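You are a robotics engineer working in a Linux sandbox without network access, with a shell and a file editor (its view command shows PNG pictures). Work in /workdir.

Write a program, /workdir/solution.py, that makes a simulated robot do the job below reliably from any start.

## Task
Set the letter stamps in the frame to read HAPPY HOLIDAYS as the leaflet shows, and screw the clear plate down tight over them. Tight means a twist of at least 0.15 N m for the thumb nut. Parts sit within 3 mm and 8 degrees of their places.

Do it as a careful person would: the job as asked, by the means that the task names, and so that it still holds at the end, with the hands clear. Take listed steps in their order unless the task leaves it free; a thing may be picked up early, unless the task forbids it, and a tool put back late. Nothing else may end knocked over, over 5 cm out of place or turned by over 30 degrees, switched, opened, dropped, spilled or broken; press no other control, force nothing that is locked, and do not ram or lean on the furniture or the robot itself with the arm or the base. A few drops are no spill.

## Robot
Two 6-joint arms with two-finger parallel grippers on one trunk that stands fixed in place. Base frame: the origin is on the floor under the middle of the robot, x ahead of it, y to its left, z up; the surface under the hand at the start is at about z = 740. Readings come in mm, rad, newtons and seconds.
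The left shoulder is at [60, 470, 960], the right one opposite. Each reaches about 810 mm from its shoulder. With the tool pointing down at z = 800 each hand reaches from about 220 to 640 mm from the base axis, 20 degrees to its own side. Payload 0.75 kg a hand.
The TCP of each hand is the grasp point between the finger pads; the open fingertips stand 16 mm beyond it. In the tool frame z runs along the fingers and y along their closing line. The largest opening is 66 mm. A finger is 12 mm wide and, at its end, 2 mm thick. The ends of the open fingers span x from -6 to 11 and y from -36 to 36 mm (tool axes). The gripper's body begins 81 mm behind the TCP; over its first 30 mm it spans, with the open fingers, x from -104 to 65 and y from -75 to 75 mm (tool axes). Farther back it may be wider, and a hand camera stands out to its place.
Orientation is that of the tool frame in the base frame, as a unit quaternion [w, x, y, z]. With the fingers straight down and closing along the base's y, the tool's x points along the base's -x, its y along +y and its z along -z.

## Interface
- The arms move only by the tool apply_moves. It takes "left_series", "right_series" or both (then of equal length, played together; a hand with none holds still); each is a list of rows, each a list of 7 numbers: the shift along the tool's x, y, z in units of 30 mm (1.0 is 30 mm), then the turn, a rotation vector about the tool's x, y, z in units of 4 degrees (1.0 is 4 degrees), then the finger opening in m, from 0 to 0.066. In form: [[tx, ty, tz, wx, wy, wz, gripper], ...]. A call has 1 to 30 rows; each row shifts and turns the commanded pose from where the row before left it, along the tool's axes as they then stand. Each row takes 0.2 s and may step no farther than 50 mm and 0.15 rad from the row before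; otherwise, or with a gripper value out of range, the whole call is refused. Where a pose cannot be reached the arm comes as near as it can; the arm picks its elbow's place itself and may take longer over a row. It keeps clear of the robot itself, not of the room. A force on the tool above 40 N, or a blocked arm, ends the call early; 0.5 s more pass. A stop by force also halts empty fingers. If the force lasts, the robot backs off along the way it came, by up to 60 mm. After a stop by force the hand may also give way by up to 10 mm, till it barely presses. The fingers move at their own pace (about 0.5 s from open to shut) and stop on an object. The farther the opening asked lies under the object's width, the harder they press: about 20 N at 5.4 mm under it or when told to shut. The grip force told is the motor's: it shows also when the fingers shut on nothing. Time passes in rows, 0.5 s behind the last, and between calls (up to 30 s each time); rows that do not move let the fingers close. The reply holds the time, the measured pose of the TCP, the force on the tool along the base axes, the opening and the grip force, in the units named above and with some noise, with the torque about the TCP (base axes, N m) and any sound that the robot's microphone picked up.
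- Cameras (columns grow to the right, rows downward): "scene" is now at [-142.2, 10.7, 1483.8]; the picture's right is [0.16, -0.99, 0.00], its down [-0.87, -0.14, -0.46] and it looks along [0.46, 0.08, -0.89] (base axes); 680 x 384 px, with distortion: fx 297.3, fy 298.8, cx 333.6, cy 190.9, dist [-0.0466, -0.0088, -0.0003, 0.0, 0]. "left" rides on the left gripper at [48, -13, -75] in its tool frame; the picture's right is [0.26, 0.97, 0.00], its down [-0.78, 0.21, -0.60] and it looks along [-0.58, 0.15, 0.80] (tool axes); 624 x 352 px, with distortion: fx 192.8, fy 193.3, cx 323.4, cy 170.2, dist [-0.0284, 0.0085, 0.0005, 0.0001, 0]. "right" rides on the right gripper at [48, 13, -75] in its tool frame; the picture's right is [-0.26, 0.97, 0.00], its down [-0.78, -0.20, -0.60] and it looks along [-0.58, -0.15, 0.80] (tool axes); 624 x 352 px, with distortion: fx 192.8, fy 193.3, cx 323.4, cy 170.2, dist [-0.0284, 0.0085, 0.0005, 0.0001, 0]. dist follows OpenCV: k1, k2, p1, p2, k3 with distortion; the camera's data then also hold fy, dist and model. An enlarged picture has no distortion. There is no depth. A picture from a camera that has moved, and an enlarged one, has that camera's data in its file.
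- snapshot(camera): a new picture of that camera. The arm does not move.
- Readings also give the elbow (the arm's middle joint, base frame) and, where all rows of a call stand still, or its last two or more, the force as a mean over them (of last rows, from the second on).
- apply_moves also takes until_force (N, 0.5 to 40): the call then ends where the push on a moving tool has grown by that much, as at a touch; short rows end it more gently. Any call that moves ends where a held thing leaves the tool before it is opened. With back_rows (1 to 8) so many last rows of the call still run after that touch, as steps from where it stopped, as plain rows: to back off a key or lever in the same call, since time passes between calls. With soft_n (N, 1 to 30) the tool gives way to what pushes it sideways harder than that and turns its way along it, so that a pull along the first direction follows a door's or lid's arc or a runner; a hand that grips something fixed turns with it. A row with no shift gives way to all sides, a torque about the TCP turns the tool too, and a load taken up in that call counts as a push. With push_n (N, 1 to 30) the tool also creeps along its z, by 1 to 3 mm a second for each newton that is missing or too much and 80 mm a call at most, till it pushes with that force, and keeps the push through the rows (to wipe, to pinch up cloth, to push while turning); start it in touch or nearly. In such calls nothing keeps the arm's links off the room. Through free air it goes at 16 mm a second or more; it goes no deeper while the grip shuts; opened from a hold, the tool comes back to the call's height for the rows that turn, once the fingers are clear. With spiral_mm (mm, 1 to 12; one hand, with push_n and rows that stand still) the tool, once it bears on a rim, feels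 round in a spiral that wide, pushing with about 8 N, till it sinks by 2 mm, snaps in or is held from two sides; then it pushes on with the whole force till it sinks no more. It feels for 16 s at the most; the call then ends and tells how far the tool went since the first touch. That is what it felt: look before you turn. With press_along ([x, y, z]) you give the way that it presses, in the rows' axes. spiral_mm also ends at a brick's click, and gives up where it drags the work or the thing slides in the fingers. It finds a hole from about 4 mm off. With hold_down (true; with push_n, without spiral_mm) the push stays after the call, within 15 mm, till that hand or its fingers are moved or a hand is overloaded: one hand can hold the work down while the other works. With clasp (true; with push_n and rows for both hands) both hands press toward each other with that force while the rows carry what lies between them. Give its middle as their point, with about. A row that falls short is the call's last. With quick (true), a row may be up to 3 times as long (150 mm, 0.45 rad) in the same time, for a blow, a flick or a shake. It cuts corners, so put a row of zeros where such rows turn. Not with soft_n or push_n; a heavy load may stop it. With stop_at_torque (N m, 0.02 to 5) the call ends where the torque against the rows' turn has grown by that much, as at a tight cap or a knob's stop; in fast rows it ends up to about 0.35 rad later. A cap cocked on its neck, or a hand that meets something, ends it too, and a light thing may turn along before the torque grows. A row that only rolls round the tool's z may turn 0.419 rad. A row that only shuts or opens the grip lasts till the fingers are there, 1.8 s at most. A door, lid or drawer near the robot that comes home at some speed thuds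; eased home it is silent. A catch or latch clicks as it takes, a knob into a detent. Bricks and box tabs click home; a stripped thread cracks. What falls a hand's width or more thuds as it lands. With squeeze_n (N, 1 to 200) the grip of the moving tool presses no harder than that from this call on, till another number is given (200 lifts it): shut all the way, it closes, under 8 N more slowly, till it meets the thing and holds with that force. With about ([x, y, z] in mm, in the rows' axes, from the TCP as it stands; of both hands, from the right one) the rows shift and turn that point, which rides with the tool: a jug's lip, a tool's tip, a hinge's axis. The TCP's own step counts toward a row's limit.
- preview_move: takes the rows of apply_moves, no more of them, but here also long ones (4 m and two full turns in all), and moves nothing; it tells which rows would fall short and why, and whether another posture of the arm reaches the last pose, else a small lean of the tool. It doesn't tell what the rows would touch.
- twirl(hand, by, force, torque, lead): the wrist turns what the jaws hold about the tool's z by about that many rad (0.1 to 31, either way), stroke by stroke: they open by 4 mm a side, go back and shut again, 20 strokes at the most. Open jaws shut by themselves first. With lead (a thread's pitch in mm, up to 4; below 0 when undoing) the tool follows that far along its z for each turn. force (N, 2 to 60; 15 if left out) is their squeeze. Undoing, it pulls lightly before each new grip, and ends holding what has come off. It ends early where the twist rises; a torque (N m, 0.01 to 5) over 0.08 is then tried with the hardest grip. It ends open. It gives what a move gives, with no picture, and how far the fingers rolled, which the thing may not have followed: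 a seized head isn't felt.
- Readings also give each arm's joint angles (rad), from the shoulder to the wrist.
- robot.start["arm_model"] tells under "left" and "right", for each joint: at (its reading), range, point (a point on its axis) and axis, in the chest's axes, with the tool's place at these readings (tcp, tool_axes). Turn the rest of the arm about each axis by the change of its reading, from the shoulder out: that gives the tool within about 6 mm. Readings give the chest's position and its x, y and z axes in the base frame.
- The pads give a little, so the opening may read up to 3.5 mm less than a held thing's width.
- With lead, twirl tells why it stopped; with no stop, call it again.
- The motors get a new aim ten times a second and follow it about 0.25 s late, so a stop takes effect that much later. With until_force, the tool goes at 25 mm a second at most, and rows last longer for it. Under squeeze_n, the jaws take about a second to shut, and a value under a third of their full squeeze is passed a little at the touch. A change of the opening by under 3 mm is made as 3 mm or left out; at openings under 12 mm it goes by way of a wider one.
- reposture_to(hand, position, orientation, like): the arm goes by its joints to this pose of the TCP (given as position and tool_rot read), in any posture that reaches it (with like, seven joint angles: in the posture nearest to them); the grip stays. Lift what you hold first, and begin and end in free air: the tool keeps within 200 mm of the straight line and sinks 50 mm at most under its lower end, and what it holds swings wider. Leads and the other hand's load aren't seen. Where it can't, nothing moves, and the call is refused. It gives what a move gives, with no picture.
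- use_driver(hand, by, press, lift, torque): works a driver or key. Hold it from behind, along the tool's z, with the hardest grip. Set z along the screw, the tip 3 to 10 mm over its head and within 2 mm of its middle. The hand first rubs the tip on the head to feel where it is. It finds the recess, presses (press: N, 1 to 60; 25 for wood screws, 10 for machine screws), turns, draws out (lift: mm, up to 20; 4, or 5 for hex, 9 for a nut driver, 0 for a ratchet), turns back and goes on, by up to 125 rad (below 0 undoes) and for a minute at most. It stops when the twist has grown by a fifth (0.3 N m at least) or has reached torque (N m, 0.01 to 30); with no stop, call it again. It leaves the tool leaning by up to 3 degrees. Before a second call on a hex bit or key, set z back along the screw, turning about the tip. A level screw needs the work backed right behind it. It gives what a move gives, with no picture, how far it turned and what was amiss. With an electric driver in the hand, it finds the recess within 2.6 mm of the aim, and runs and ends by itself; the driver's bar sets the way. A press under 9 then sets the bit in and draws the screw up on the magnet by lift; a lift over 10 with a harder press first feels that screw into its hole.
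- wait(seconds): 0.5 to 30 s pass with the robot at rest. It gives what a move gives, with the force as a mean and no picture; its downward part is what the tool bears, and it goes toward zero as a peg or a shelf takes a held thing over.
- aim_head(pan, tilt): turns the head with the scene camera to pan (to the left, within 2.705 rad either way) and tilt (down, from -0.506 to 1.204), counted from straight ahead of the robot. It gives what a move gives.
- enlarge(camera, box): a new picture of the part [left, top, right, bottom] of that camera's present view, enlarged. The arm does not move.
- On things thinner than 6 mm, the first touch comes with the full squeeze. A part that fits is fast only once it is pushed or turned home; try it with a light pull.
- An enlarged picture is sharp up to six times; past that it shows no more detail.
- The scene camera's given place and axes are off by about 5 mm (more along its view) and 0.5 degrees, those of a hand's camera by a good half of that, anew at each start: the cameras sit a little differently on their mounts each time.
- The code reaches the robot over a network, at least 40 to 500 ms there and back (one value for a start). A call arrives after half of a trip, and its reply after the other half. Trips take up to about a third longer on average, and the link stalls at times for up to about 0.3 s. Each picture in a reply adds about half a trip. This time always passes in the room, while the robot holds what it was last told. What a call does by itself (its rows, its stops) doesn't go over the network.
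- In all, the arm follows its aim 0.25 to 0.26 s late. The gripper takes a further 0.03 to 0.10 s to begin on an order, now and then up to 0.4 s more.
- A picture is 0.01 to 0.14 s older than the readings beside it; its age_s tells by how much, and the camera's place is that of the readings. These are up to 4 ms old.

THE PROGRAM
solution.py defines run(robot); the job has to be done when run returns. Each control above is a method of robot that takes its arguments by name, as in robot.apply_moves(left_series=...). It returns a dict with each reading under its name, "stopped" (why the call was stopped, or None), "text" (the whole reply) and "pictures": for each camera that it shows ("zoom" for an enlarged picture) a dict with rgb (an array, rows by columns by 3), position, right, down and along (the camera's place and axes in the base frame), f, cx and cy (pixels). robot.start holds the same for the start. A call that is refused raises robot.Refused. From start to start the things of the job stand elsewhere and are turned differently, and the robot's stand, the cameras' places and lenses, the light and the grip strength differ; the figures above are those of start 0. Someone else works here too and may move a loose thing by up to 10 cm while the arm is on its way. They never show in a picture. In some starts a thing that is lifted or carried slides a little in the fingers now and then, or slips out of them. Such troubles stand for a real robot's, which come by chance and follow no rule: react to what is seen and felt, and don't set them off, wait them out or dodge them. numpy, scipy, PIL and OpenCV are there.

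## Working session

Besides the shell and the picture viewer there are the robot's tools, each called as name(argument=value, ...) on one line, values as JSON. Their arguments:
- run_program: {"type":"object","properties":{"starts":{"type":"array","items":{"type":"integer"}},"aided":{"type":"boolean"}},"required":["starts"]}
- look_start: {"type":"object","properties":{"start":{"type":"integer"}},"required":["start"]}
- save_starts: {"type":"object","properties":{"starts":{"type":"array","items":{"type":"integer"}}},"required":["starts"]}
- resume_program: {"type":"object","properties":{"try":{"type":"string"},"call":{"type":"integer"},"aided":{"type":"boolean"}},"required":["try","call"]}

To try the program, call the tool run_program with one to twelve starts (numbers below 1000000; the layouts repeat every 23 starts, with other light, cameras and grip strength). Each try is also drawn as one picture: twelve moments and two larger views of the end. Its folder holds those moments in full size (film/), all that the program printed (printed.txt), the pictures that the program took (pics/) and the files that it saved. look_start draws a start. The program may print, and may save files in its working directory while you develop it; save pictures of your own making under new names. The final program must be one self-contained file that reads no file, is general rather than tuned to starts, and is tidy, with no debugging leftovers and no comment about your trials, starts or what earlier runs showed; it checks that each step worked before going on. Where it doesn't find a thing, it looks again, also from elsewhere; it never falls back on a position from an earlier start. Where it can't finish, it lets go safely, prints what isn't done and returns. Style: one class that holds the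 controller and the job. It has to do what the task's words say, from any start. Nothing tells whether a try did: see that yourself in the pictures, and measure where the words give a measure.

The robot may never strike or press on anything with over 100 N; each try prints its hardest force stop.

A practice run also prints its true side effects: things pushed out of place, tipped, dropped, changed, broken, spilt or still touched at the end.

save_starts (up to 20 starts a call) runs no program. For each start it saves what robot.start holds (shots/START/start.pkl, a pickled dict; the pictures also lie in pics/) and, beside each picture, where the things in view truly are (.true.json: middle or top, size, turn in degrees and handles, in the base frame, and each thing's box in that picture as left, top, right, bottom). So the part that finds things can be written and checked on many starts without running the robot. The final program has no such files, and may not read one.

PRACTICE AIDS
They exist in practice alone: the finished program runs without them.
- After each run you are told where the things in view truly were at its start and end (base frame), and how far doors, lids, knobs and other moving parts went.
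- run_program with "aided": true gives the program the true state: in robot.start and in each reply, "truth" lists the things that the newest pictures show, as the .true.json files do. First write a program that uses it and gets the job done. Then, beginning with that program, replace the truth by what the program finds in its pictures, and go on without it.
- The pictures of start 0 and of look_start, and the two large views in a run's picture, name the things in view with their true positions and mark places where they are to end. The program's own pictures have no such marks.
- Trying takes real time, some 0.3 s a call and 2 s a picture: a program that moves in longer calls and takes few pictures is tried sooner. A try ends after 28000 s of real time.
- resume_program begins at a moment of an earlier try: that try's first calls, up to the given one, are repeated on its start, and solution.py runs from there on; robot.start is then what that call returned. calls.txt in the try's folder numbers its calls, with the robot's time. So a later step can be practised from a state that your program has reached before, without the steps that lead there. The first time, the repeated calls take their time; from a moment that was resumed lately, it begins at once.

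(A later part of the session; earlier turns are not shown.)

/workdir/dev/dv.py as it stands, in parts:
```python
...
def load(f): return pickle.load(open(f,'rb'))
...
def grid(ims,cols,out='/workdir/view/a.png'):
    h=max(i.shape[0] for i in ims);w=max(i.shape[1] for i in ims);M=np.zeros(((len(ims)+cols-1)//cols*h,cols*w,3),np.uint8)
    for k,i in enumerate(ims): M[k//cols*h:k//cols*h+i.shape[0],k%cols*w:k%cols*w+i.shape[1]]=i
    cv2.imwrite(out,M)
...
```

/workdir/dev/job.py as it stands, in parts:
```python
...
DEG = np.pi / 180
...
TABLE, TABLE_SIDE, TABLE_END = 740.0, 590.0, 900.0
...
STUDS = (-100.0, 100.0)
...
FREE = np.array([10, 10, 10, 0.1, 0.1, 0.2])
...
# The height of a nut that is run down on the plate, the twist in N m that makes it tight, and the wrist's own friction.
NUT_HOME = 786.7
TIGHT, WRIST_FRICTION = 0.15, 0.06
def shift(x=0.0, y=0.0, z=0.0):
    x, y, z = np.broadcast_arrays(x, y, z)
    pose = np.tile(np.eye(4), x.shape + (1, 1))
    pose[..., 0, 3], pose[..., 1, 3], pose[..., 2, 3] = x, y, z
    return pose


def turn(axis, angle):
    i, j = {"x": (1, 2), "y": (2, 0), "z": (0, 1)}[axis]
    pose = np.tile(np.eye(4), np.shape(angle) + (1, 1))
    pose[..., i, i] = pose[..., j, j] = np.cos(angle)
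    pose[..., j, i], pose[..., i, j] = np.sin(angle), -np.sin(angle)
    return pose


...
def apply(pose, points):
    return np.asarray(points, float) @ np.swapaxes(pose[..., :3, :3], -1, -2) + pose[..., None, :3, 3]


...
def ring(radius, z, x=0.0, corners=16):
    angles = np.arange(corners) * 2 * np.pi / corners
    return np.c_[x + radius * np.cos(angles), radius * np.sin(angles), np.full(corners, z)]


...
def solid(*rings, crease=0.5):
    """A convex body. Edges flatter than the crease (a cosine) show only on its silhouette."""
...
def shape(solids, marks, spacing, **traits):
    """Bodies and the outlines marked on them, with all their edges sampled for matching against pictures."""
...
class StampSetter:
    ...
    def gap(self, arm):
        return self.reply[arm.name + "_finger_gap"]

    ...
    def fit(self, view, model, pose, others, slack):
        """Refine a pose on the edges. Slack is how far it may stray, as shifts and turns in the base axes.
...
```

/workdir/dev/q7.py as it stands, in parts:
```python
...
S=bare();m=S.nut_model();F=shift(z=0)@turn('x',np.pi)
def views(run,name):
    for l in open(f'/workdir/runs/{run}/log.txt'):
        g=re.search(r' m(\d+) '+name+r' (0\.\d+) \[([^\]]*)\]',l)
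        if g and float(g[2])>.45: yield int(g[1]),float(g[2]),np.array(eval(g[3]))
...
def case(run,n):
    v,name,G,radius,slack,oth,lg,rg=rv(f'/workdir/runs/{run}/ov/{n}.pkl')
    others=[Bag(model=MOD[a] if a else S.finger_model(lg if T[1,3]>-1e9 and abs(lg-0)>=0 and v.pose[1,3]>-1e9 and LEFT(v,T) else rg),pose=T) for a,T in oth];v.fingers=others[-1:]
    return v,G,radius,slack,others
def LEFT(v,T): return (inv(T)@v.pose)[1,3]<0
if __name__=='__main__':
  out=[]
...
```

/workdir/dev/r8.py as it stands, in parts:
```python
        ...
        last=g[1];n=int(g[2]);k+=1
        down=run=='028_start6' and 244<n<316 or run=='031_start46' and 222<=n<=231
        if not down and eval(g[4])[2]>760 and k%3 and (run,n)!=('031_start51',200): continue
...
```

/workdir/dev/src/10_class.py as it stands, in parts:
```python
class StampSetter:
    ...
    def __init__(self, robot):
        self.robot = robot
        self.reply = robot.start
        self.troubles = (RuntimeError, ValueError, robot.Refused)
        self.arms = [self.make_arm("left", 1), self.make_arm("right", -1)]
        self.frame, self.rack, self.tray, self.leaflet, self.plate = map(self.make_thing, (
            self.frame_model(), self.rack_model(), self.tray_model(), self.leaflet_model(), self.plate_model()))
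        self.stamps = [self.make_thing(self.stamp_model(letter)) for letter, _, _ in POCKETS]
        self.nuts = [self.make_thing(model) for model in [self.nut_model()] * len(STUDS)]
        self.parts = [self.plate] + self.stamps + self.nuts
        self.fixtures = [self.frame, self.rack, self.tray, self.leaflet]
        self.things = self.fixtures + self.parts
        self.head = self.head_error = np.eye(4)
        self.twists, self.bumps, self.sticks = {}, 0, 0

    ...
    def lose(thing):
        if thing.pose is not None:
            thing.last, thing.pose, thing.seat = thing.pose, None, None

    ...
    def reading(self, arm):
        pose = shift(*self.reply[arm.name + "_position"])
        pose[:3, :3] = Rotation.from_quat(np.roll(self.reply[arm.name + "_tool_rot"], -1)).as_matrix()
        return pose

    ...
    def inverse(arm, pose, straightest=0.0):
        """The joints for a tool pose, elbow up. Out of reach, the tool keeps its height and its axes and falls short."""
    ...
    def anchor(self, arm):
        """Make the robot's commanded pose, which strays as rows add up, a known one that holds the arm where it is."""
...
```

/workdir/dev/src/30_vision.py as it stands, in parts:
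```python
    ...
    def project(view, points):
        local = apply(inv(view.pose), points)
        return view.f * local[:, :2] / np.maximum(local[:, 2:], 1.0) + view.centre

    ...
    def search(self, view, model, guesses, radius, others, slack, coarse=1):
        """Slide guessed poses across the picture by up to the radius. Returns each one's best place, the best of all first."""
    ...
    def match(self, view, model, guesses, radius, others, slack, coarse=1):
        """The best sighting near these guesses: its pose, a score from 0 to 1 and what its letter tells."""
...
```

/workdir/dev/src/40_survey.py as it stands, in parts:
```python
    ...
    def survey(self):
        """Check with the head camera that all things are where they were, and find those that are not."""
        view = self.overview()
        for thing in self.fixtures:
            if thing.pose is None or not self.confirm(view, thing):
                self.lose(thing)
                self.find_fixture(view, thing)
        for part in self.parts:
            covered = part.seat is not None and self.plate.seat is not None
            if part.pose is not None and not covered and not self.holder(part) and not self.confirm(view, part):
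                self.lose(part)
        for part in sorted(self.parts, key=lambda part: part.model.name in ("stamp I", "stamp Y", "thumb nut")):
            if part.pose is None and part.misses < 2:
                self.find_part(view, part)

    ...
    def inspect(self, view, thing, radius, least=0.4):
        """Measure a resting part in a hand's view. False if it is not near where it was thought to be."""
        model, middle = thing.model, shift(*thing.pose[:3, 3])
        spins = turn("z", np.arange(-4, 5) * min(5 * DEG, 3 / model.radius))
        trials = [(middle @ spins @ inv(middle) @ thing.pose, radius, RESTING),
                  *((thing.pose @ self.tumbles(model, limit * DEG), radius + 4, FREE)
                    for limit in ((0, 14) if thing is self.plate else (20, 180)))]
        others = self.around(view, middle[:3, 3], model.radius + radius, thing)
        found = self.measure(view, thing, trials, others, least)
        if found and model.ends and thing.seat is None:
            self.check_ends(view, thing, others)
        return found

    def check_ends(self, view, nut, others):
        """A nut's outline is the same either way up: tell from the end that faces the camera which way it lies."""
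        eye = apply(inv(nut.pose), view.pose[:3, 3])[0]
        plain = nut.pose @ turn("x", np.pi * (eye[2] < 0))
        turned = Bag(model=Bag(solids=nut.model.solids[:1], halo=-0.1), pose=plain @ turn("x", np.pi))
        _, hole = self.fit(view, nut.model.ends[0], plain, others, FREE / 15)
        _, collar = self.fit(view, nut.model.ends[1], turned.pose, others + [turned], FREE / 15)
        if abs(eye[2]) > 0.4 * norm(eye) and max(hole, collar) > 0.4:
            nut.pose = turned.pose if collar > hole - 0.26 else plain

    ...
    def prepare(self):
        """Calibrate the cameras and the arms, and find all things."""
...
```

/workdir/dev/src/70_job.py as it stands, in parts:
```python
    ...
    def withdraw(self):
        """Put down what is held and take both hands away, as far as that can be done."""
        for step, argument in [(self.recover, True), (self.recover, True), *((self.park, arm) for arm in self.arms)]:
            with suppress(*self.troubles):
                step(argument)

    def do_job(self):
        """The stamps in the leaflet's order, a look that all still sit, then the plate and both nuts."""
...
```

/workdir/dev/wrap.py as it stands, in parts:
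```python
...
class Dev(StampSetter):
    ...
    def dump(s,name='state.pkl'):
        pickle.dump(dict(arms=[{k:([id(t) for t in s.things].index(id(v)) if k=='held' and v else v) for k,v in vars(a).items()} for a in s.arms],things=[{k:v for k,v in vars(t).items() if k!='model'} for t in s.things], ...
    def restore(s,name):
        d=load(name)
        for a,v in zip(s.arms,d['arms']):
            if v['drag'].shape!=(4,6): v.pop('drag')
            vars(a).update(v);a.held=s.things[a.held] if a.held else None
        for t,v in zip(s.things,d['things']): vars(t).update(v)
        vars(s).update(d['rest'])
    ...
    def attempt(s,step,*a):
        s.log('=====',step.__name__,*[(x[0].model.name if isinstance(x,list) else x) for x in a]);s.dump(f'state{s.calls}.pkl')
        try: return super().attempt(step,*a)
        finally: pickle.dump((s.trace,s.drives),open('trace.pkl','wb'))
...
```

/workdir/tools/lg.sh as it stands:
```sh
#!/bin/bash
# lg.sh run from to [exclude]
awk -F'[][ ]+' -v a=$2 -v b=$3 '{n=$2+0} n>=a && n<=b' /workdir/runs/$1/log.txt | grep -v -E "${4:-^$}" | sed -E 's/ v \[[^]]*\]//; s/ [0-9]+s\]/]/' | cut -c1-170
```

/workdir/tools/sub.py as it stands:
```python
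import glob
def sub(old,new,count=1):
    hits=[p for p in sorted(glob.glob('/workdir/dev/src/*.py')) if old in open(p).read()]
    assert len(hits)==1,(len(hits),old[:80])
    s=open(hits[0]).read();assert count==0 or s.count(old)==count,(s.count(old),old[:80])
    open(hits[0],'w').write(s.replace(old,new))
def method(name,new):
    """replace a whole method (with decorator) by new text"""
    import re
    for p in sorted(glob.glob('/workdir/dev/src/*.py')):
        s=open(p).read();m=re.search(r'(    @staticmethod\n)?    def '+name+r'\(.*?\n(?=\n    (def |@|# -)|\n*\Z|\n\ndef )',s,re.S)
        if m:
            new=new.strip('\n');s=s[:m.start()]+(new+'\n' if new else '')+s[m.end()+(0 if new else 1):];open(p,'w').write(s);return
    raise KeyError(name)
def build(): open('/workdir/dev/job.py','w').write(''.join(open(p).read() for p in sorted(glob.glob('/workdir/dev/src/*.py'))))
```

View /workdir/view/a.png

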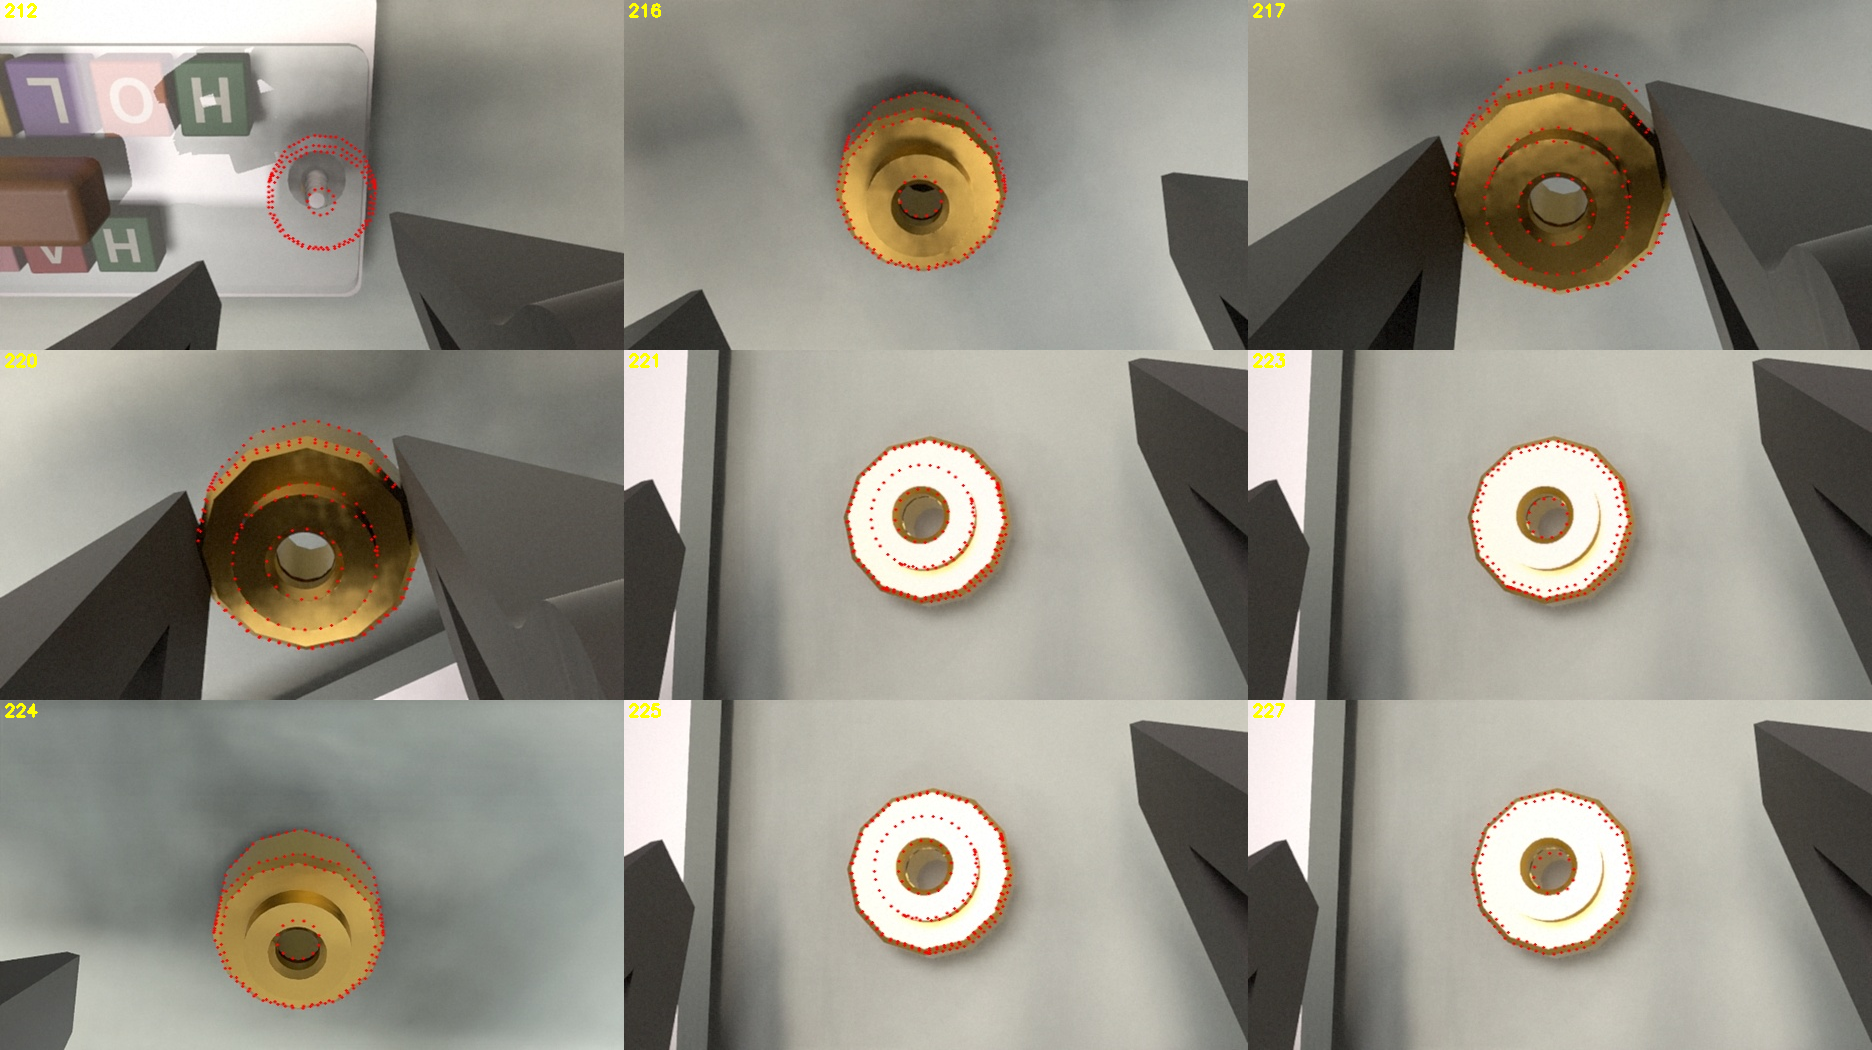

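```bash
cd /workdir && tools/lg.sh 036_start82 664 885 "settle|sink|gap 5|grip True|overview" | sed -E 's/thumb nut/N/; s/  \[[-0-9., ]+\] [0-9.]+s$//; s/ \[[-0-9., ]+\] [0-9.]+s$//; s/ d \[.*$//' | cut -c1-100 | head -130
```

```text
[664] SURVEY N [410.0, -341.8, 749.2] y11.0 t0.0
[664]  plan N right lean -0 depth 3.5 w25
[664]  plan N right lean -0 depth 3.5 w25
[668]   m268 N 0.76 [412.2, -343.0, 746.4] y10.5 t0.5
[668]   FLIPPED [412.2, -343.0, 746.4] y10.5 t179.5
[668]  plan N right lean -10 depth 0.5 w25
[671]   m269 N 0.64 [412.7, -342.7, 746.1] y10.6 t179.9
[674]   gap 0.0 24.4 21.6
[676]   m270 N 0.56 [413.6, -340.6, 778.8] y11.6 t174.6
[676]  plan N right lean -11 False [430.0, 0.0, 744.8] y-135.0 t180.0
[680]   m271 N 0.64 [431.3, 2.1, 780.6] y-136.3 t175.7
[683]   gap 35 35.4 0.0
[684]  plan N left lean -40 depth 0.5 w25
[690]   m272 N 0.43 [429.1, 1.0, 741.8] y-146.6 t177.7
[690]   m273 N 0.45 [427.7, -0.0, 739.6] y-136.0 t164.7
[690]   m274 N 0.52 [429.2, 0.6, 742.9] y-135.0 t4.0
[690]  plan N right lean -8 depth 0.5 w25
[696]   m275 N 0.51 [430.6, 1.6, 745.1] y-165.2 t179.7
[696]   m276 N 0.50 [430.6, 1.6, 745.2] y-165.2 t179.7
[696]   m277 N 0.61 [430.0, 1.4, 745.5] y-134.3 t8.0
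[696]  plan N right lean -10 depth 0.5 w25
[702]   gap 0.0 24.4 22.4
[704]   m278 N 0.66 [431.9, 2.9, 784.8] y-165.4 t179.4
[704]  plan N right lean -10 False [430.0, 0.0, 744.8] y-135.0 t180.0
[707]   m279 N 0.66 [430.6, 1.5, 779.7] y-135.2 t179.3
[710]   gap 35 35.4 0.0
[711]  plan N left lean -40 depth 0.5 w25
[717]   m280 N 0.42 [428.4, 0.8, 740.6] y-135.1 t178.2
[717]   m281 N 0.44 [428.5, 0.1, 741.1] y-134.8 t171.9
[717]   m282 N 0.58 [428.7, 0.8, 743.1] y-135.7 t8.0
[717]   FLIPPED [428.7, 0.8, 743.1] y-135.7 t172.0
[717]  plan N left lean -3 depth 0.5 w25
[721]   m283 N 0.46 [427.1, 1.3, 738.9] y-135.7 t173.2
[721]   m284 N 0.57 [430.5, 0.4, 746.4] y-135.0 t179.3
[721]   m285 N 0.57 [430.5, 0.4, 746.4] y-135.0 t179.3
[721]   FLIPPED [427.1, 1.3, 738.9] y-135.7 t6.8
[721]  plan N left lean 3 depth -2.5 w25
[725]   m286 N 0.73 [429.8, 1.7, 746.5] y-134.9 t0.3
[725]   FLIPPED [429.8, 1.7, 746.5] y-134.9 t179.7
[725]  plan N left lean -40 depth 3.5 w25
[728]   m287 N 0.43 [428.9, 0.4, 742.6] y-134.2 t175.8
[728]   m288 N 0.44 [428.9, 0.9, 742.8] y-150.4 t177.7
[728]   m289 N 0.61 [429.1, 0.7, 746.6] y74.9 t12.1
[728]   FLIPPED [429.1, 0.7, 746.6] y74.9 t167.9
[728]  plan N right lean -30 depth 0.5 w25
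[728] !!! TROUBLE no grasp holds good
[729]  plan N right lean -30 depth 0.5 w25
[729]  plan N right lean -30 depth 0.5 w25
[735]   m290 N 0.45 [428.9, 1.6, 740.8] y75.8 t173.2
[735]   m291 N 0.48 [429.1, 2.3, 739.1] y75.3 t175.9
[735]   m292 N 0.62 [429.8, 2.1, 745.5] y-75.6 t9.3
[735]   FLIPPED [429.8, 2.1, 745.5] y-75.6 t170.7
[735]  plan N right lean -17 depth 0.5 w25
[739]   gap 0.0 24.6 22.0
[741]   m293 N 0.61 [429.8, 0.9, 779.0] y-75.2 t178.4
[741]  plan N right lean -17 False [430.0, 0.0, 744.8] y-135.0 t180.0
[745]   m294 N 0.63 [430.2, -0.0, 780.4] y-135.2 t179.5
[748]   gap 35 35.4 0.1
[749]  plan N left lean -40 depth 0.5 w25
[755]   m295 N 0.43 [428.4, -0.2, 741.6] y-134.5 t174.9
[755]   m296 N 0.42 [427.2, -0.8, 739.7] y-136.7 t163.4
[755]   m297 N 0.50 [427.8, -0.6, 741.4] y165.8 t12.6
[755]  plan N left lean -5 depth 0.5 w25
[758]   m298 N 0.52 [428.4, 1.4, 742.0] y-134.4 t175.4
[758]   m299 N 0.48 [428.4, 1.8, 742.0] y-136.7 t168.7
[758]   m300 N 0.83 [429.5, 0.1, 746.9] y-134.8 t0.5
[758]   FLIPPED [429.5, 0.1, 746.9] y-134.8 t179.5
[758]  plan N left lean -40 depth 3.5 w25
[761]   m301 N 0.48 [427.8, 0.3, 741.1] y-136.5 t173.6
[761]   m302 N 0.45 [427.6, -0.5, 740.3] y-134.8 t164.0
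[761]   m303 N 0.55 [428.8, 0.4, 745.0] y166.5 t13.2
[761]  plan N right lean -4 depth -2.5 w25
[767]   m304 N 0.56 [430.5, 1.4, 745.2] y-135.3 t179.7
[767]  plan N left lean -40 depth 0.5 w25
[767] !!! TROUBLE no grasp holds good
[768]  plan N left lean -40 depth 0.5 w25
[768]  plan N left lean -40 depth 0.5 w25
[774]   m305 N 0.50 [427.3, -0.3, 738.9] y-135.1 t171.7
[774]   m306 N 0.43 [428.6, 0.4, 741.7] y-153.2 t176.8
[774]   m307 N 0.58 [428.7, 0.3, 743.0] y-135.4 t8.1
[774]  plan N right lean -12 depth -2.5 w25
[780]   m308 N 0.49 [427.5, 1.0, 737.5] y-134.5 t170.8
[780]   m309 N 0.46 [428.2, 1.8, 739.0] y-135.6 t171.9
[780]   m310 N 0.53 [429.0, 0.6, 742.7] y-134.3 t10.3
[783]   gap 0.0 24.4 21.7
[785]   m311 N 0.51 [428.9, 2.6, 774.8] y-135.0 t173.7
[785]   m312 N 0.52 [429.4, 2.5, 775.9] y-134.9 t169.4
[785]   m313 N 0.51 [428.9, 2.6, 774.8] y-135.0 t173.7
[785]  plan N right lean -18 False [430.0, 0.0, 744.8] y-135.0 t180.0
[788]   m314 N 0.62 [432.6, 1.2, 785.8] y-134.5 t173.3
[793]   gap 35 35.4 0.0
[794]  plan N left lean -40 depth 0.5 w25
[800]   m315 N 0.42 [429.3, 1.4, 741.2] y-134.8 t174.8
[800]   m316 N 0.46 [427.8, 1.2, 739.0] y-135.1 t166.3
[800]   m317 N 0.59 [429.4, 2.2, 744.8] y-135.4 t14.8
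[800]   FLIPPED [429.4, 2.2, 744.8] y-135.4 t165.2
[800]  plan N right lean -7 depth 0.5 w25
[806]   m318 N 0.40 [428.6, 3.1, 740.5] y-134.1 t166.7
[806]   m319 N 0.45 [429.2, 4.1, 740.8] y-136.0 t157.9
[806]   m320 N 0.58 [430.9, 2.4, 745.6] y-75.4 t0.8
[806]   FLIPPED [430.9, 2.4, 745.6] y-75.4 t179.2
[806]  plan N left lean -9 depth 0.5 w25
[812]   m321 N 0.54 [430.9, 1.6, 745.5] y-74.7 t179.7
[812]   m322 N 0.53 [431.0, 1.5, 745.8] y-74.9 t179.7
[812]   m323 N 0.64 [430.5, 1.5, 746.6] y-75.0 t6.8
[817]   gap 0.0 24.4 21.6
[818] STOPPED apply_moves stopped in row 7 (left hand): the held thing left the tool; the commanded 
[819] !!! TROUBLE it slipped out of the fingers
[820]   gap 11 11.0 0.1
[831] SURVEY N [439.3, 1.0, 749.2] y16.1 t0.0
[831]  plan N right lean 10 depth 3.5 w25
[831]  plan N right lean 10 depth 3.5 w25
[835]   m325 N 0.68 [442.1, 0.6, 745.1] y17.0 t1.0
[835]   FLIPPED [442.1, 0.6, 745.1] y17.0 t179.0
[835]  plan N left lean -10 depth 0.5 w25
[841]   m326 N 0.60 [442.7, -0.5, 746.6] y17.0 t179.0
[844]   gap 0.0 24.4 22.2
[846]   m327 N 0.50 [442.8, -1.2, 774.8] y15.7 t177.1
[846]   m328 N 0.50 [443.9, -2.3, 779.1] y15.1 t156.2
[846]   m329 N 0.48 [442.8, -1.2, 774.8] y15.8 t177.2
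[846]  plan N left lean -9 False [340.0, 260.0, 744.8] y-120.0 t180.0
[849]   m330 N 0.54 [338.2, 260.7, 779.1] y-118.9 t176.6
[849]   m331 N 0.55 [338.2, 260.7, 779.2] y-119.2 t177.2
[849]   m332 N 0.55 [338.2, 260.7, 779.2] y-119.3 t177.3
[852]   gap 35 35.4 0.1
[853]  plan N left lean -40 depth 0.5 w25
[856]   m333 N 0.46 [338.5, 258.9, 739.3] y-122.1 t173.4
[856]   m334 N 0.45 [338.6, 259.3, 738.4] y-119.5 t175.1
[856]   m335 N 0.58 [339.4, 259.4, 742.4] y-119.7 t7.6
[856]  plan N left lean -7 depth -2.5 w25
```

```bash
cd /workdir/dev && grep -E "m[0-9]+ thumb nut" ../runs/036_start88/log.txt | awk '{print $3,$6,$9,$11}' | tr -d ']' | head -12 | tr '\n' ';'; cat > n1.py <<'E'
from q7 import *
ims=[]
for run,n in [('036_start88',224),('036_start88',217),('036_start88',221),('036_start88',199),('036_start88',200),('036_start82',286)]:
    v,G,radius,slack,others=case(run,n);T=G[len(G)//2]
    c=S.project(v,T[:3,3])[0];r=v.f*17/norm(T[:3,3]-v.pose[:3,3])
    im=cv2.getRectSubPix(np.ascontiguousarray(v.rgb[...,::-1]),(int(2*r),int(2*r)),(float(c[0]),float(c[1])))
    ims.append(cv2.resize((255*(im/255.)**.7).astype(np.uint8),(600,600),interpolation=cv2.INTER_CUBIC))
grid(ims,3)
E
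python3 n1.py
```

```text
m46 0.79 749.6 t0.1;m47 0.78 782.2 t0.8;m48 0.78 782.4 t0.2;m199 0.75 749.8 t0.7;m200 0.68 783.0 t1.0;m201 0.71 816.2 t0.6;m205 0.73 800.5 t0.4;m212 0.06 793.1 t2.0;m213 0.06 783.8 t22.6;m214 0.09 793.7 t82.6;m216 0.69 745.3 t0.5;m217 0.53 779.2 t175.4;
```

View /workdir/view/a.png

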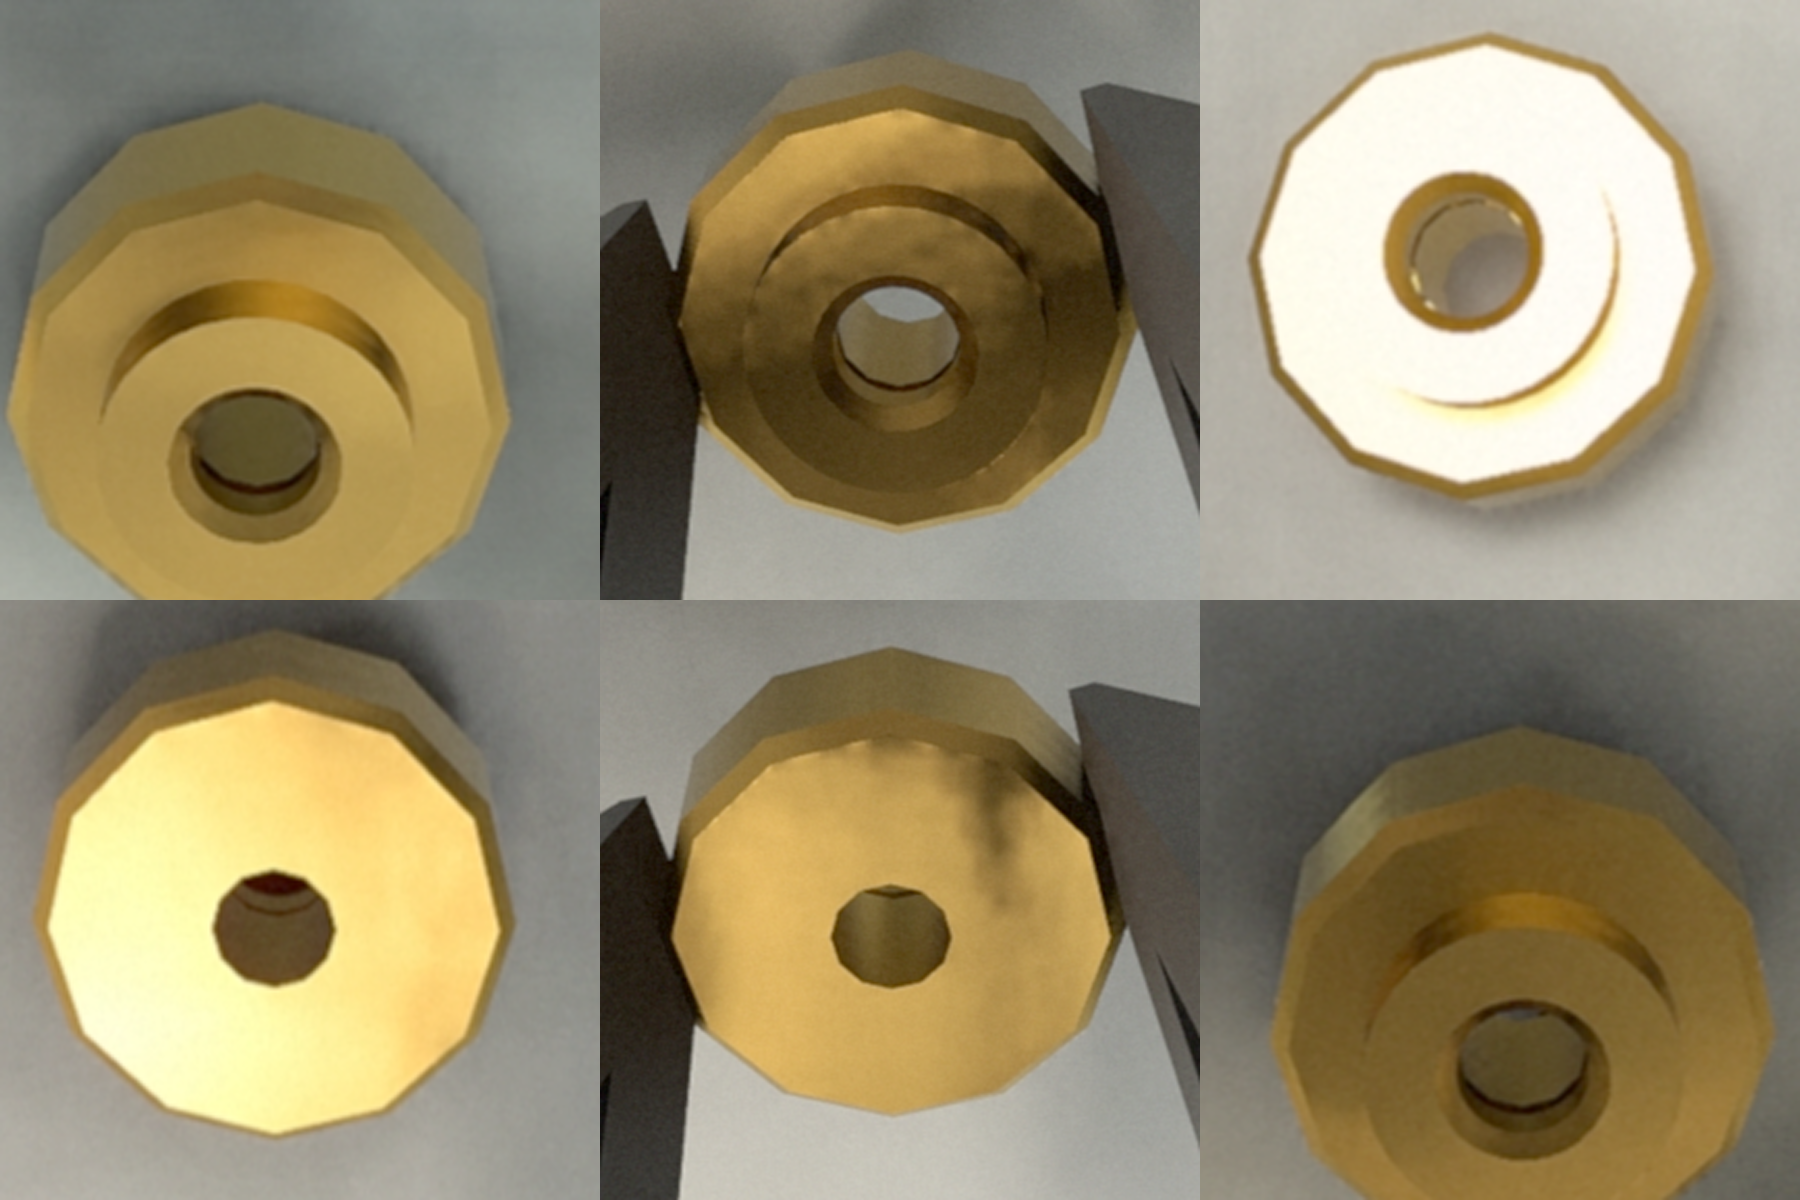

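```bash
cd /workdir/dev && cat > n2.py <<'E'
from q7 import *
def model(R=13,c=1,h=5,rc=8,hc=4,rs=4.2,rh=3.3,collar_edges=True):
    wheel=solid(*[ring(r,z,corners=12) for r,z in ((R-c,-h),(R,c-h),(R,h-c),(R-c,h))],crease=.8)
    col=[solid(ring(rc,-h-hc),ring(rc,-h)),solid(ring(rs,-h-hc),ring(rs,-h-hc+.3))]
    return shape([wheel,*col],[ring(rh,h,corners=12)],1.4,name='thumb nut',grain=.7,halo=1.,colour=None)
def last(run,lo,hi,sel):
    out={}
    for l in open(f'/workdir/runs/{run}/log.txt'):
        g=re.search(r'\[(\d+) .* m(\d+) thumb nut (0\.\d+) \[([^\]]*)\] y(\S+)',l)
        if g and lo<=int(g[1])<=hi and float(g[3])>.4 and sel(eval(g[4])): out.setdefault(g[1],(run,int(g[2]),np.array(eval(g[4])),float(g[5])))
    return list(out.values())
DOWN=last('036_start88',516,930,lambda p:p[2]<748 and p[0]<500)[::3]+last('036_start82',668,860,lambda p:p[2]<748)[::2]
UP=[c for r in sorted(glob.glob('/workdir/runs/03[56]_start*')) for c in last(r.split('/')[-1],0,640,lambda p:747.5<p[2]<752)[:1]]
def prep(cases,down):
    out=[]
    for run,n,p,yaw in cases:
        v,G,radius,slack,others=case(run,n);z=745 if down else 749;e=v.pose[:3,3];p=e+(p-e)*(z-e[2])/(p[2]-e[2])
        g=shift(*p)@turn('z',(yaw+np.array([-10,0,10]))*DEG)@turn('x',np.pi*down)
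        out.append((run[2:3]+run[9:]+':%d'%n,v,g,others))
    return out
D,U=prep(DOWN,1),prep(UP,0)
def ev(m,C):
    r=[S.match(v,m,g,3,o,RESTING) for _,v,g,o in C];return np.array([(a.score,a.pose[2,3],np.arccos(abs(a.pose[2,2]))/DEG) for a in r])
def rep(tag,m):
    a,b=ev(m,D),ev(m,U);print(tag,'| down %.3f z %.1f±%.1f t%.1f | up %.3f z %.1f±%.1f t%.1f'%(a[:,0].mean(),a[:,1].mean(),a[:,1].std(),a[:,2].mean(),b[:,0].mean(),b[:,1].mean(),b[:,1].std(),b[:,2].mean()),flush=True)
if __name__=='__main__':
    print(len(D),len(U));rep('old',Bag(**{**vars(m),'colour':None}));rep('new',model())
    for k,vals in dict(R=(12.8,12.9),c=(.7,.85),h=(4.7,5.2),rc=(7.7,8.2),hc=(3.7,4.3),rs=(4,4.4),rh=(3.1,3.2)).items():
        for x in vals: rep(f'{k}={x}',model(**{k:x}))
E
time python3 n2.py
```

```text
29 22
old | down 0.533 z 743.0±3.1 t1.7 | up 0.794 z 749.8±0.4 t0.3
new | down 0.604 z 743.9±1.3 t1.6 | up 0.820 z 748.4±0.4 t0.3
R=12.8 | down 0.601 z 744.5±2.5 t1.4 | up 0.820 z 749.7±0.4 t0.2
R=12.9 | down 0.598 z 744.1±2.2 t1.6 | up 0.828 z 749.0±0.4 t0.3
c=0.7 | down 0.640 z 743.3±0.8 t1.1 | up 0.655 z 747.6±0.4 t1.3
c=0.85 | down 0.666 z 743.7±0.6 t1.0 | up 0.747 z 747.9±0.4 t0.8
h=4.7 | down 0.592 z 744.6±0.7 t1.6 | up 0.739 z 748.7±0.4 t0.6
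h=5.2 | down 0.606 z 743.9±0.6 t1.6 | up 0.789 z 747.8±0.4 t0.3
rc=7.7 | down 0.579 z 744.0±0.6 t3.0 | up 0.820 z 748.4±0.4 t0.3
rc=8.2 | down 0.628 z 744.0±0.6 t0.7 | up 0.820 z 748.4±0.4 t0.3
hc=3.7 | down 0.613 z 744.1±0.6 t1.3 | up 0.820 z 748.4±0.4 t0.3
hc=4.3 | down 0.611 z 744.1±0.6 t1.6 | up 0.820 z 748.4±0.4 t0.3
rs=4 | down 0.605 z 744.0±0.7 t2.3 | up 0.820 z 748.4±0.4 t0.3
rs=4.4 | down 0.619 z 744.0±1.2 t1.5 | up 0.820 z 748.4±0.4 t0.3
rh=3.1 | down 0.604 z 743.9±1.3 t1.6 | up 0.784 z 748.3±0.4 t0.3
rh=3.2 | down 0.604 z 743.9±1.3 t1.6 | up 0.808 z 748.3±0.4 t0.3
real	0m45.828s
user	0m45.362s
sys	0m0.313s
```

```bash
cd /workdir/dev && cat > n3.py <<'E'
from n2 import *
def mk(R,ct,zt,cb,zb,h,rc,hc,rs,rh,ri=0):
    wheel=solid(*[ring(r,z,corners=12) for r,z in ((R-cb,-h),(R,zb-h),(R,h-zt),(R-ct,h))],crease=.8)
    col=[solid(ring(rc,-h-hc,corners=24),ring(rc,-h,corners=24)),solid(ring(rs,-h-hc),ring(rs,-h-hc+.3))]
    return shape([wheel,*col],[ring(rh,h,corners=12)],1.4,name='thumb nut',grain=.7,halo=1.,colour=None)
P=dict(R=12.9,ct=1,zt=1,cb=.8,zb=.8,h=5,rc=8.2,hc=4,rs=4.3,rh=3.3)
def f(P):
    m=mk(**P);a,b=ev(m,D),ev(m,U[::2]);return a[:,0].mean()+b[:,0].mean()
if __name__=='__main__':
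  best=f(P)
  for step in (.2,.1):
    for k in P:
        for sg in (1,-1):
            moved=False
            while True:
                Q={**P,k:round(P[k]+sg*step*(.5 if k=='R' else 1),2)};v=f(Q)
                if v>best+.002: P,best,moved=Q,v,True
                else: break
            if moved: break
    print(P,best);rep('',mk(**P))
E
time python3 n3.py
```

```text
{'R': 13.1, 'ct': 1, 'zt': 1, 'cb': 0.8, 'zb': 0.8, 'h': 5, 'rc': 8.2, 'hc': 3.8, 'rs': 4.5, 'rh': 3.3} 1.5410442644037505
 | down 0.706 z 742.6±0.7 t0.9 | up 0.828 z 747.4±0.5 t0.2
{'R': 13.1, 'ct': 1, 'zt': 1.1, 'cb': 0.8, 'zb': 0.8, 'h': 5, 'rc': 8.2, 'hc': 3.8, 'rs': 4.4, 'rh': 3.3} 1.5480559651980652
 | down 0.706 z 742.7±0.7 t0.9 | up 0.832 z 747.5±0.5 t0.3
real	1m47.527s
user	1m47.123s
sys	0m0.173s
```

```bash
cd /workdir/dev && cat > n4.py <<'E'
from n2 import *
h,e=4.9,-8.7
wheel=solid(*[ring(r,z,corners=12) for r,z in ((12.05,-h),(12.85,.8-h),(12.85,h-1.05),(11.85,h))],crease=.8)
col=solid(ring(8.05,e,corners=24),ring(8.05,-h,corners=24));sink=solid(ring(4.35,e),ring(4.35,e+.3));hole=ring(3.25,h,corners=12)
M=shape([wheel,col,sink],[hole],1.4,name='thumb nut',grain=.7,halo=1.,colour=None)
E0=shape([],[hole],.7,grain=.7,bulk=[wheel]);E1=shape([col,sink],[],1.,grain=.7);E2=shape([sink],[],.7,grain=.7)
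def feats(v,pose,others):
    eye=apply(inv(pose),v.pose[:3,3])[0];plain=pose@turn('x',np.pi*(eye[2]<0))
    turned=Bag(model=Bag(solids=[wheel],halo=-.1),pose=plain@turn('x',np.pi))
    return [S.fit(v,E0,plain,others,FREE/15)[1],S.fit(v,E1,turned.pose,others+[turned],FREE/15)[1],S.fit(v,E2,turned.pose,others+[turned],FREE/15)[1],abs(eye[2])/norm(eye)]
if __name__=='__main__':
  rep('M',M)
  D2=prep(last('036_start88',516,930,lambda p:p[2]<748 and p[0]<500)[1::4]+last('036_start82',668,860,lambda p:p[2]<748)[1::2]+last('028_start6',0,2000,lambda p:p[2]<747.5)[:6],1)
  ST=[]
  for r in sorted(glob.glob('/workdir/runs/03[56]_start*')):
    for run,n,p,yaw in last(r.split('/')[-1],0,700,lambda p:787<p[2]<794 and abs(p[0]-335)<45)[:1]:
        v,G,radius,slack,others=case(run,n);ST.append((run[2:3]+run[9:]+':%d'%n,v,shift(*p)@turn('z',(yaw+np.array([-10,0,10]))*DEG),others))
  for tag,C in (('down',D+D2),('up',U),('stud',ST)):
    rows=[]
    for name,v,g,o in C:
        out=[]
        for F in (np.eye(4),turn('x',np.pi)):
            a=S.match(v,M,g@F,3,o,RESTING);out+=[a.score,a.pose[2,3]]+feats(v,a.pose,o)
        rows.append(out)
    R=np.array(rows);print(tag,len(R),'cols: score z hole collar sink view | same from the wrong end');print(np.percentile(R,[0,10,50,90,100],axis=0))
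    for k in (0,6): print(' collar-hole',np.sort(R[:,k+3]-R[:,k+2])[[0,1,2,3,-4,-3,-2,-1]],' sink-hole',np.sort(R[:,k+4]-R[:,k+2])[[0,1,2,3,-4,-3,-2,-1]])
    print(' right-wrong',np.sort(R[:,0]-R[:,6])[[0,1,2,3,-4,-3,-2,-1]])
E
time python3 n4.py
```

```text
M | down 0.698 z 745.0±1.3 t1.1 | up 0.829 z 749.6±0.3 t0.3
down 57 cols: score z hole collar sink view | same from the wrong end
[[  0.46 738.58   0.43   0.4    0.49   0.72   0.4  737.46   0.38   0.33   0.47   0.73]
 [  0.61 744.43   0.51   0.41   0.64   0.87   0.46 737.77   0.47   0.34   0.71   0.88]
 [  0.72 745.23   0.59   0.6    0.83   0.98   0.65 744.82   0.58   0.55   0.86   0.98]
 [  0.77 745.83   0.69   0.79   0.94   0.98   0.77 746.12   0.71   0.81   0.97   0.99]
 [  0.8  746.28   0.77   0.85   0.96   1.     0.84 746.65   0.77   0.89   0.98   1.  ]]
 collar-hole [-0.26 -0.25 -0.24 -0.23  0.26  0.28  0.29  0.32]  sink-hole [-0.06 -0.03 -0.03 -0.03  0.4   0.4   0.42  0.42]
 collar-hole [-0.31 -0.29 -0.29 -0.28  0.29  0.29  0.33  0.34]  sink-hole [-0.06 -0.03  0.08  0.09  0.49  0.49  0.55  0.56]
 right-wrong [-0.15 -0.13 -0.13 -0.11  0.3   0.34  0.35  0.39]
up 22 cols: score z hole collar sink view | same from the wrong end
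[[  0.74 748.98   0.85   0.04   0.11   0.7    0.38 748.71   0.83   0.05   0.09   0.7 ]
 [  0.76 749.21   0.92   0.07   0.12   0.71   0.43 748.83   0.92   0.07   0.14   0.71]
 [  0.83 749.48   0.98   0.14   0.22   0.77   0.48 749.16   0.98   0.13   0.22   0.77]
 [  0.9  749.95   0.99   0.21   0.31   0.93   0.51 749.66   0.99   0.18   0.28   0.92]
 [  0.92 750.41   1.     0.26   0.34   0.94   0.58 750.04   1.     0.24   0.35   0.93]]
 collar-hole [-0.95 -0.9  -0.89 -0.88 -0.77 -0.71 -0.67 -0.67]  sink-hole [-0.88 -0.87 -0.83 -0.83 -0.65 -0.62 -0.6  -0.59]
 collar-hole [-0.94 -0.89 -0.89 -0.89 -0.77 -0.76 -0.71 -0.67]  sink-hole [-0.9  -0.89 -0.86 -0.83 -0.66 -0.6  -0.59 -0.57]
 right-wrong [0.29 0.29 0.3  0.31 0.41 0.41 0.41 0.43]
stud 22 cols: score z hole collar sink view | same from the wrong end
[[  0.68 789.35   0.67   0.06   0.1    0.69   0.45 789.18   0.67   0.06   0.11   0.69]
 [  0.76 790.85   0.81   0.11   0.16   0.69   0.46 790.86   0.79   0.1    0.13   0.69]
 [  0.83 792.1    0.93   0.17   0.24   0.73   0.5  791.82   0.93   0.18   0.24   0.73]
 [  0.87 792.96   0.99   0.28   0.32   0.93   0.56 792.68   0.98   0.29   0.31   0.92]
 [  0.89 793.48   0.99   0.36   0.38   0.93   0.6  793.26   0.99   0.34   0.35   0.93]]
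 collar-hole [-0.88 -0.84 -0.84 -0.83 -0.61 -0.55 -0.52 -0.49]  sink-hole [-0.86 -0.82 -0.82 -0.79 -0.59 -0.47 -0.46 -0.39]
 collar-hole [-0.88 -0.85 -0.84 -0.82 -0.61 -0.58 -0.55 -0.55]  sink-hole [-0.84 -0.83 -0.79 -0.78 -0.56 -0.54 -0.45 -0.45]
 right-wrong [0.23 0.23 0.24 0.24 0.36 0.38 0.38 0.39]
real	0m21.794s
user	0m21.563s
sys	0m0.345s
```

```bash
cd /workdir && cat > /tmp/e2.py <<'E'
import sys;sys.path.insert(0,'/workdir/tools')
from sub import *
method('nut_model','''    @staticmethod
    def nut_model():
        profile = (12.05, -4.9), (12.85, -4.1), (12.85, 3.85), (11.85, 4.9)
        wheel = solid(*[ring(radius, z, corners=12) for radius, z in profile], crease=0.8)
        collar = solid(ring(8.05, -8.7, corners=24), ring(8.05, -4.9, corners=24))
        hole, countersink = ring(3.25, 4.9, corners=12), solid(ring(4.35, -8.7), ring(4.35, -8.4))
        ends = shape([], [hole], 0.7, grain=0.7, bulk=[wheel]), shape([countersink], [], 0.7, grain=0.7)
        flats = (np.arange(12) + 0.5) * np.pi / 6
        rests = [shift(z=9), shift(z=5) @ turn("x", np.pi), shift(z=12.4) @ turn("y", np.pi / 2) @ turn("z", flats[0])]
        return shape([wheel, collar, countersink], [hole], 1.4, name="thumb nut", grain=0.7, halo=1.0, ends=ends,
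                     colour=(0.28, 0.88, 0.7), rests=rests, period=np.pi / 6, width=24.7,
                     sides=[(turn("z", flat), 24.7) for flat in flats], places=[(x, 0, 32) for x in STUDS],
                     play=(3, 6, 8 * DEG, 16 * DEG), descent=(11, 5, 0))
''')
method('check_ends','''    def check_ends(self, view, nut, others):
        """A nut's outline is the same either way up: tell from the hole in the end that faces the camera which way it lies."""
        eye = apply(inv(nut.pose), view.pose[:3, 3])[0]
        ways = nut.pose @ turn("x", np.pi * (np.array([eye[2], -eye[2]]) < 0))
        plain, sunk = (self.fit(view, end, way, others, FREE / 15)[1] for end, way in zip(nut.model.ends, ways))
        if abs(eye[2]) > 0.4 * norm(eye) and max(plain, sunk) > 0.4:
            nut.pose = ways[int(sunk > plain - 0.23)]
''')
sub('''        if found and model.ends and thing.seat is None:
            self.check_ends(view, thing, others)
        return found
''','''        if found and model.ends and thing.seat is None:
            self.check_ends(view, thing, others)
        sight = view.pose[:3, 3] - thing.pose[:3, 3]
        too_low = max(TABLE - 1 - apply(thing.pose, model.corners)[:, 2].min(), 0)
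        thing.pose = shift(*sight * too_low / max(sight[2], 50)) @ thing.pose
        return found
''')
sub("NUT_HOME = 786.7","NUT_HOME = 786.5")
build()
E
python3 /tmp/e2.py; ls dev/sol_*; tail -n 12 dev/sol_r*.py | head -40; ls runs/036_start88/state* runs/036_start82/state* | tr '\n' ' '; sed -n '500,504p' runs/036_start88/calls.txt | cut -c1-100
```

```text
dev/sol_dev.py
dev/sol_job1.py
dev/sol_safe1.py
runs/036_start82/state.pkl runs/036_start82/state0.pkl runs/036_start82/state166.pkl runs/036_start82/state185.pkl runs/036_start82/state208.pkl runs/036_start82/state229.pkl runs/036_start82/state251.pkl runs/036_start82/state302.pkl runs/036_start82/state335.pkl runs/036_start82/state356.pkl runs/036_start82/state377.pkl runs/036_start82/state401.pkl runs/036_start82/state419.pkl runs/036_start82/state439.pkl runs/036_start82/state481.pkl runs/036_start82/state502.pkl runs/036_start82/state512.pkl runs/036_start82/state536.pkl runs/036_start82/state639.pkl runs/036_start82/state85.pkl runs/036_start88/state.pkl runs/036_start88/state0.pkl runs/036_start88/state155.pkl runs/036_start88/state176.pkl runs/036_start88/state199.pkl runs/036_start88/state221.pkl runs/036_start88/state241.pkl runs/036_start88/state263.pkl runs/036_start88/state284.pkl runs/036_start88/state311.pkl runs/036_start88/state332.pkl runs/036_start88/state353.pkl runs/036_start88/state374.pkl runs/036_start88/state396.pkl runs/036_start88/state421.pkl runs/036_start88/state443.pkl runs/036_start88/state453.pkl runs/036_start88/state481.pkl runs/036_start88/state661.pkl runs/036_start88/state83.pkl 500 951.0 s apply_moves
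501 953.1 s apply_moves
502 953.3 s enlarge
503 961.2 s apply_moves
504 963.9 s apply_movestail: cannot open 'dev/sol_r*.py' for reading: No such file or directory
```

```bash
cd /workdir && cat > dev/res.py <<'E'
from wrap import *
def resume(robot,run,state,lost=lambda S:[],steps=None,cls=Dev):
    S=cls(robot,9000);S.restore(f'/workdir/runs/{run}/{state}')
    for a in S.arms: a.held=None;a.parked=False;a.gap=float(S.gap(a));a.joints=S.inverse(a,S.reading(a));S.anchor(a)
    for t in lost(S): S.lose(t)
    S.prepare=lambda:None;S.prepare.__name__='prepare'
    if steps: steps(S);S.withdraw()
    else: S.do_job()
    S.dump()
E
cat > solution.py <<'E'
import sys; sys.path.insert(0,'/workdir/dev')
from res import *
def run(robot):
    def lost(S): return [min(S.nuts,key=lambda n:n.pose[0,3])]
    def steps(S):
        for p in S.nuts[0].model.places: S.attempt(S.screw_on,p)
        print(S.twists)
    resume(robot,'036_start88','state481.pkl',lost,steps)
E
python3 - <<'E'
import pickle,sys;sys.path.insert(0,'/workdir/dev')
from dv import *
d=load('/workdir/runs/036_start88/state481.pkl');print([t['pose'][:3,3] for t in d['things'][-2:]])
d=load('/workdir/runs/036_start82/state639.pkl');print([(t['pose'][:3,3],t['seat'] is not None) for t in d['things'][-2:]])
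E
```

```text
[array([ 300.12, -280.3 ,  749.2 ]), array([544.36, -27.97, 749.19])]
[(array([ 444.07, -394.29,  749.2 ]), False), (array([327.16, 134.75, 787.64]), True)]
```

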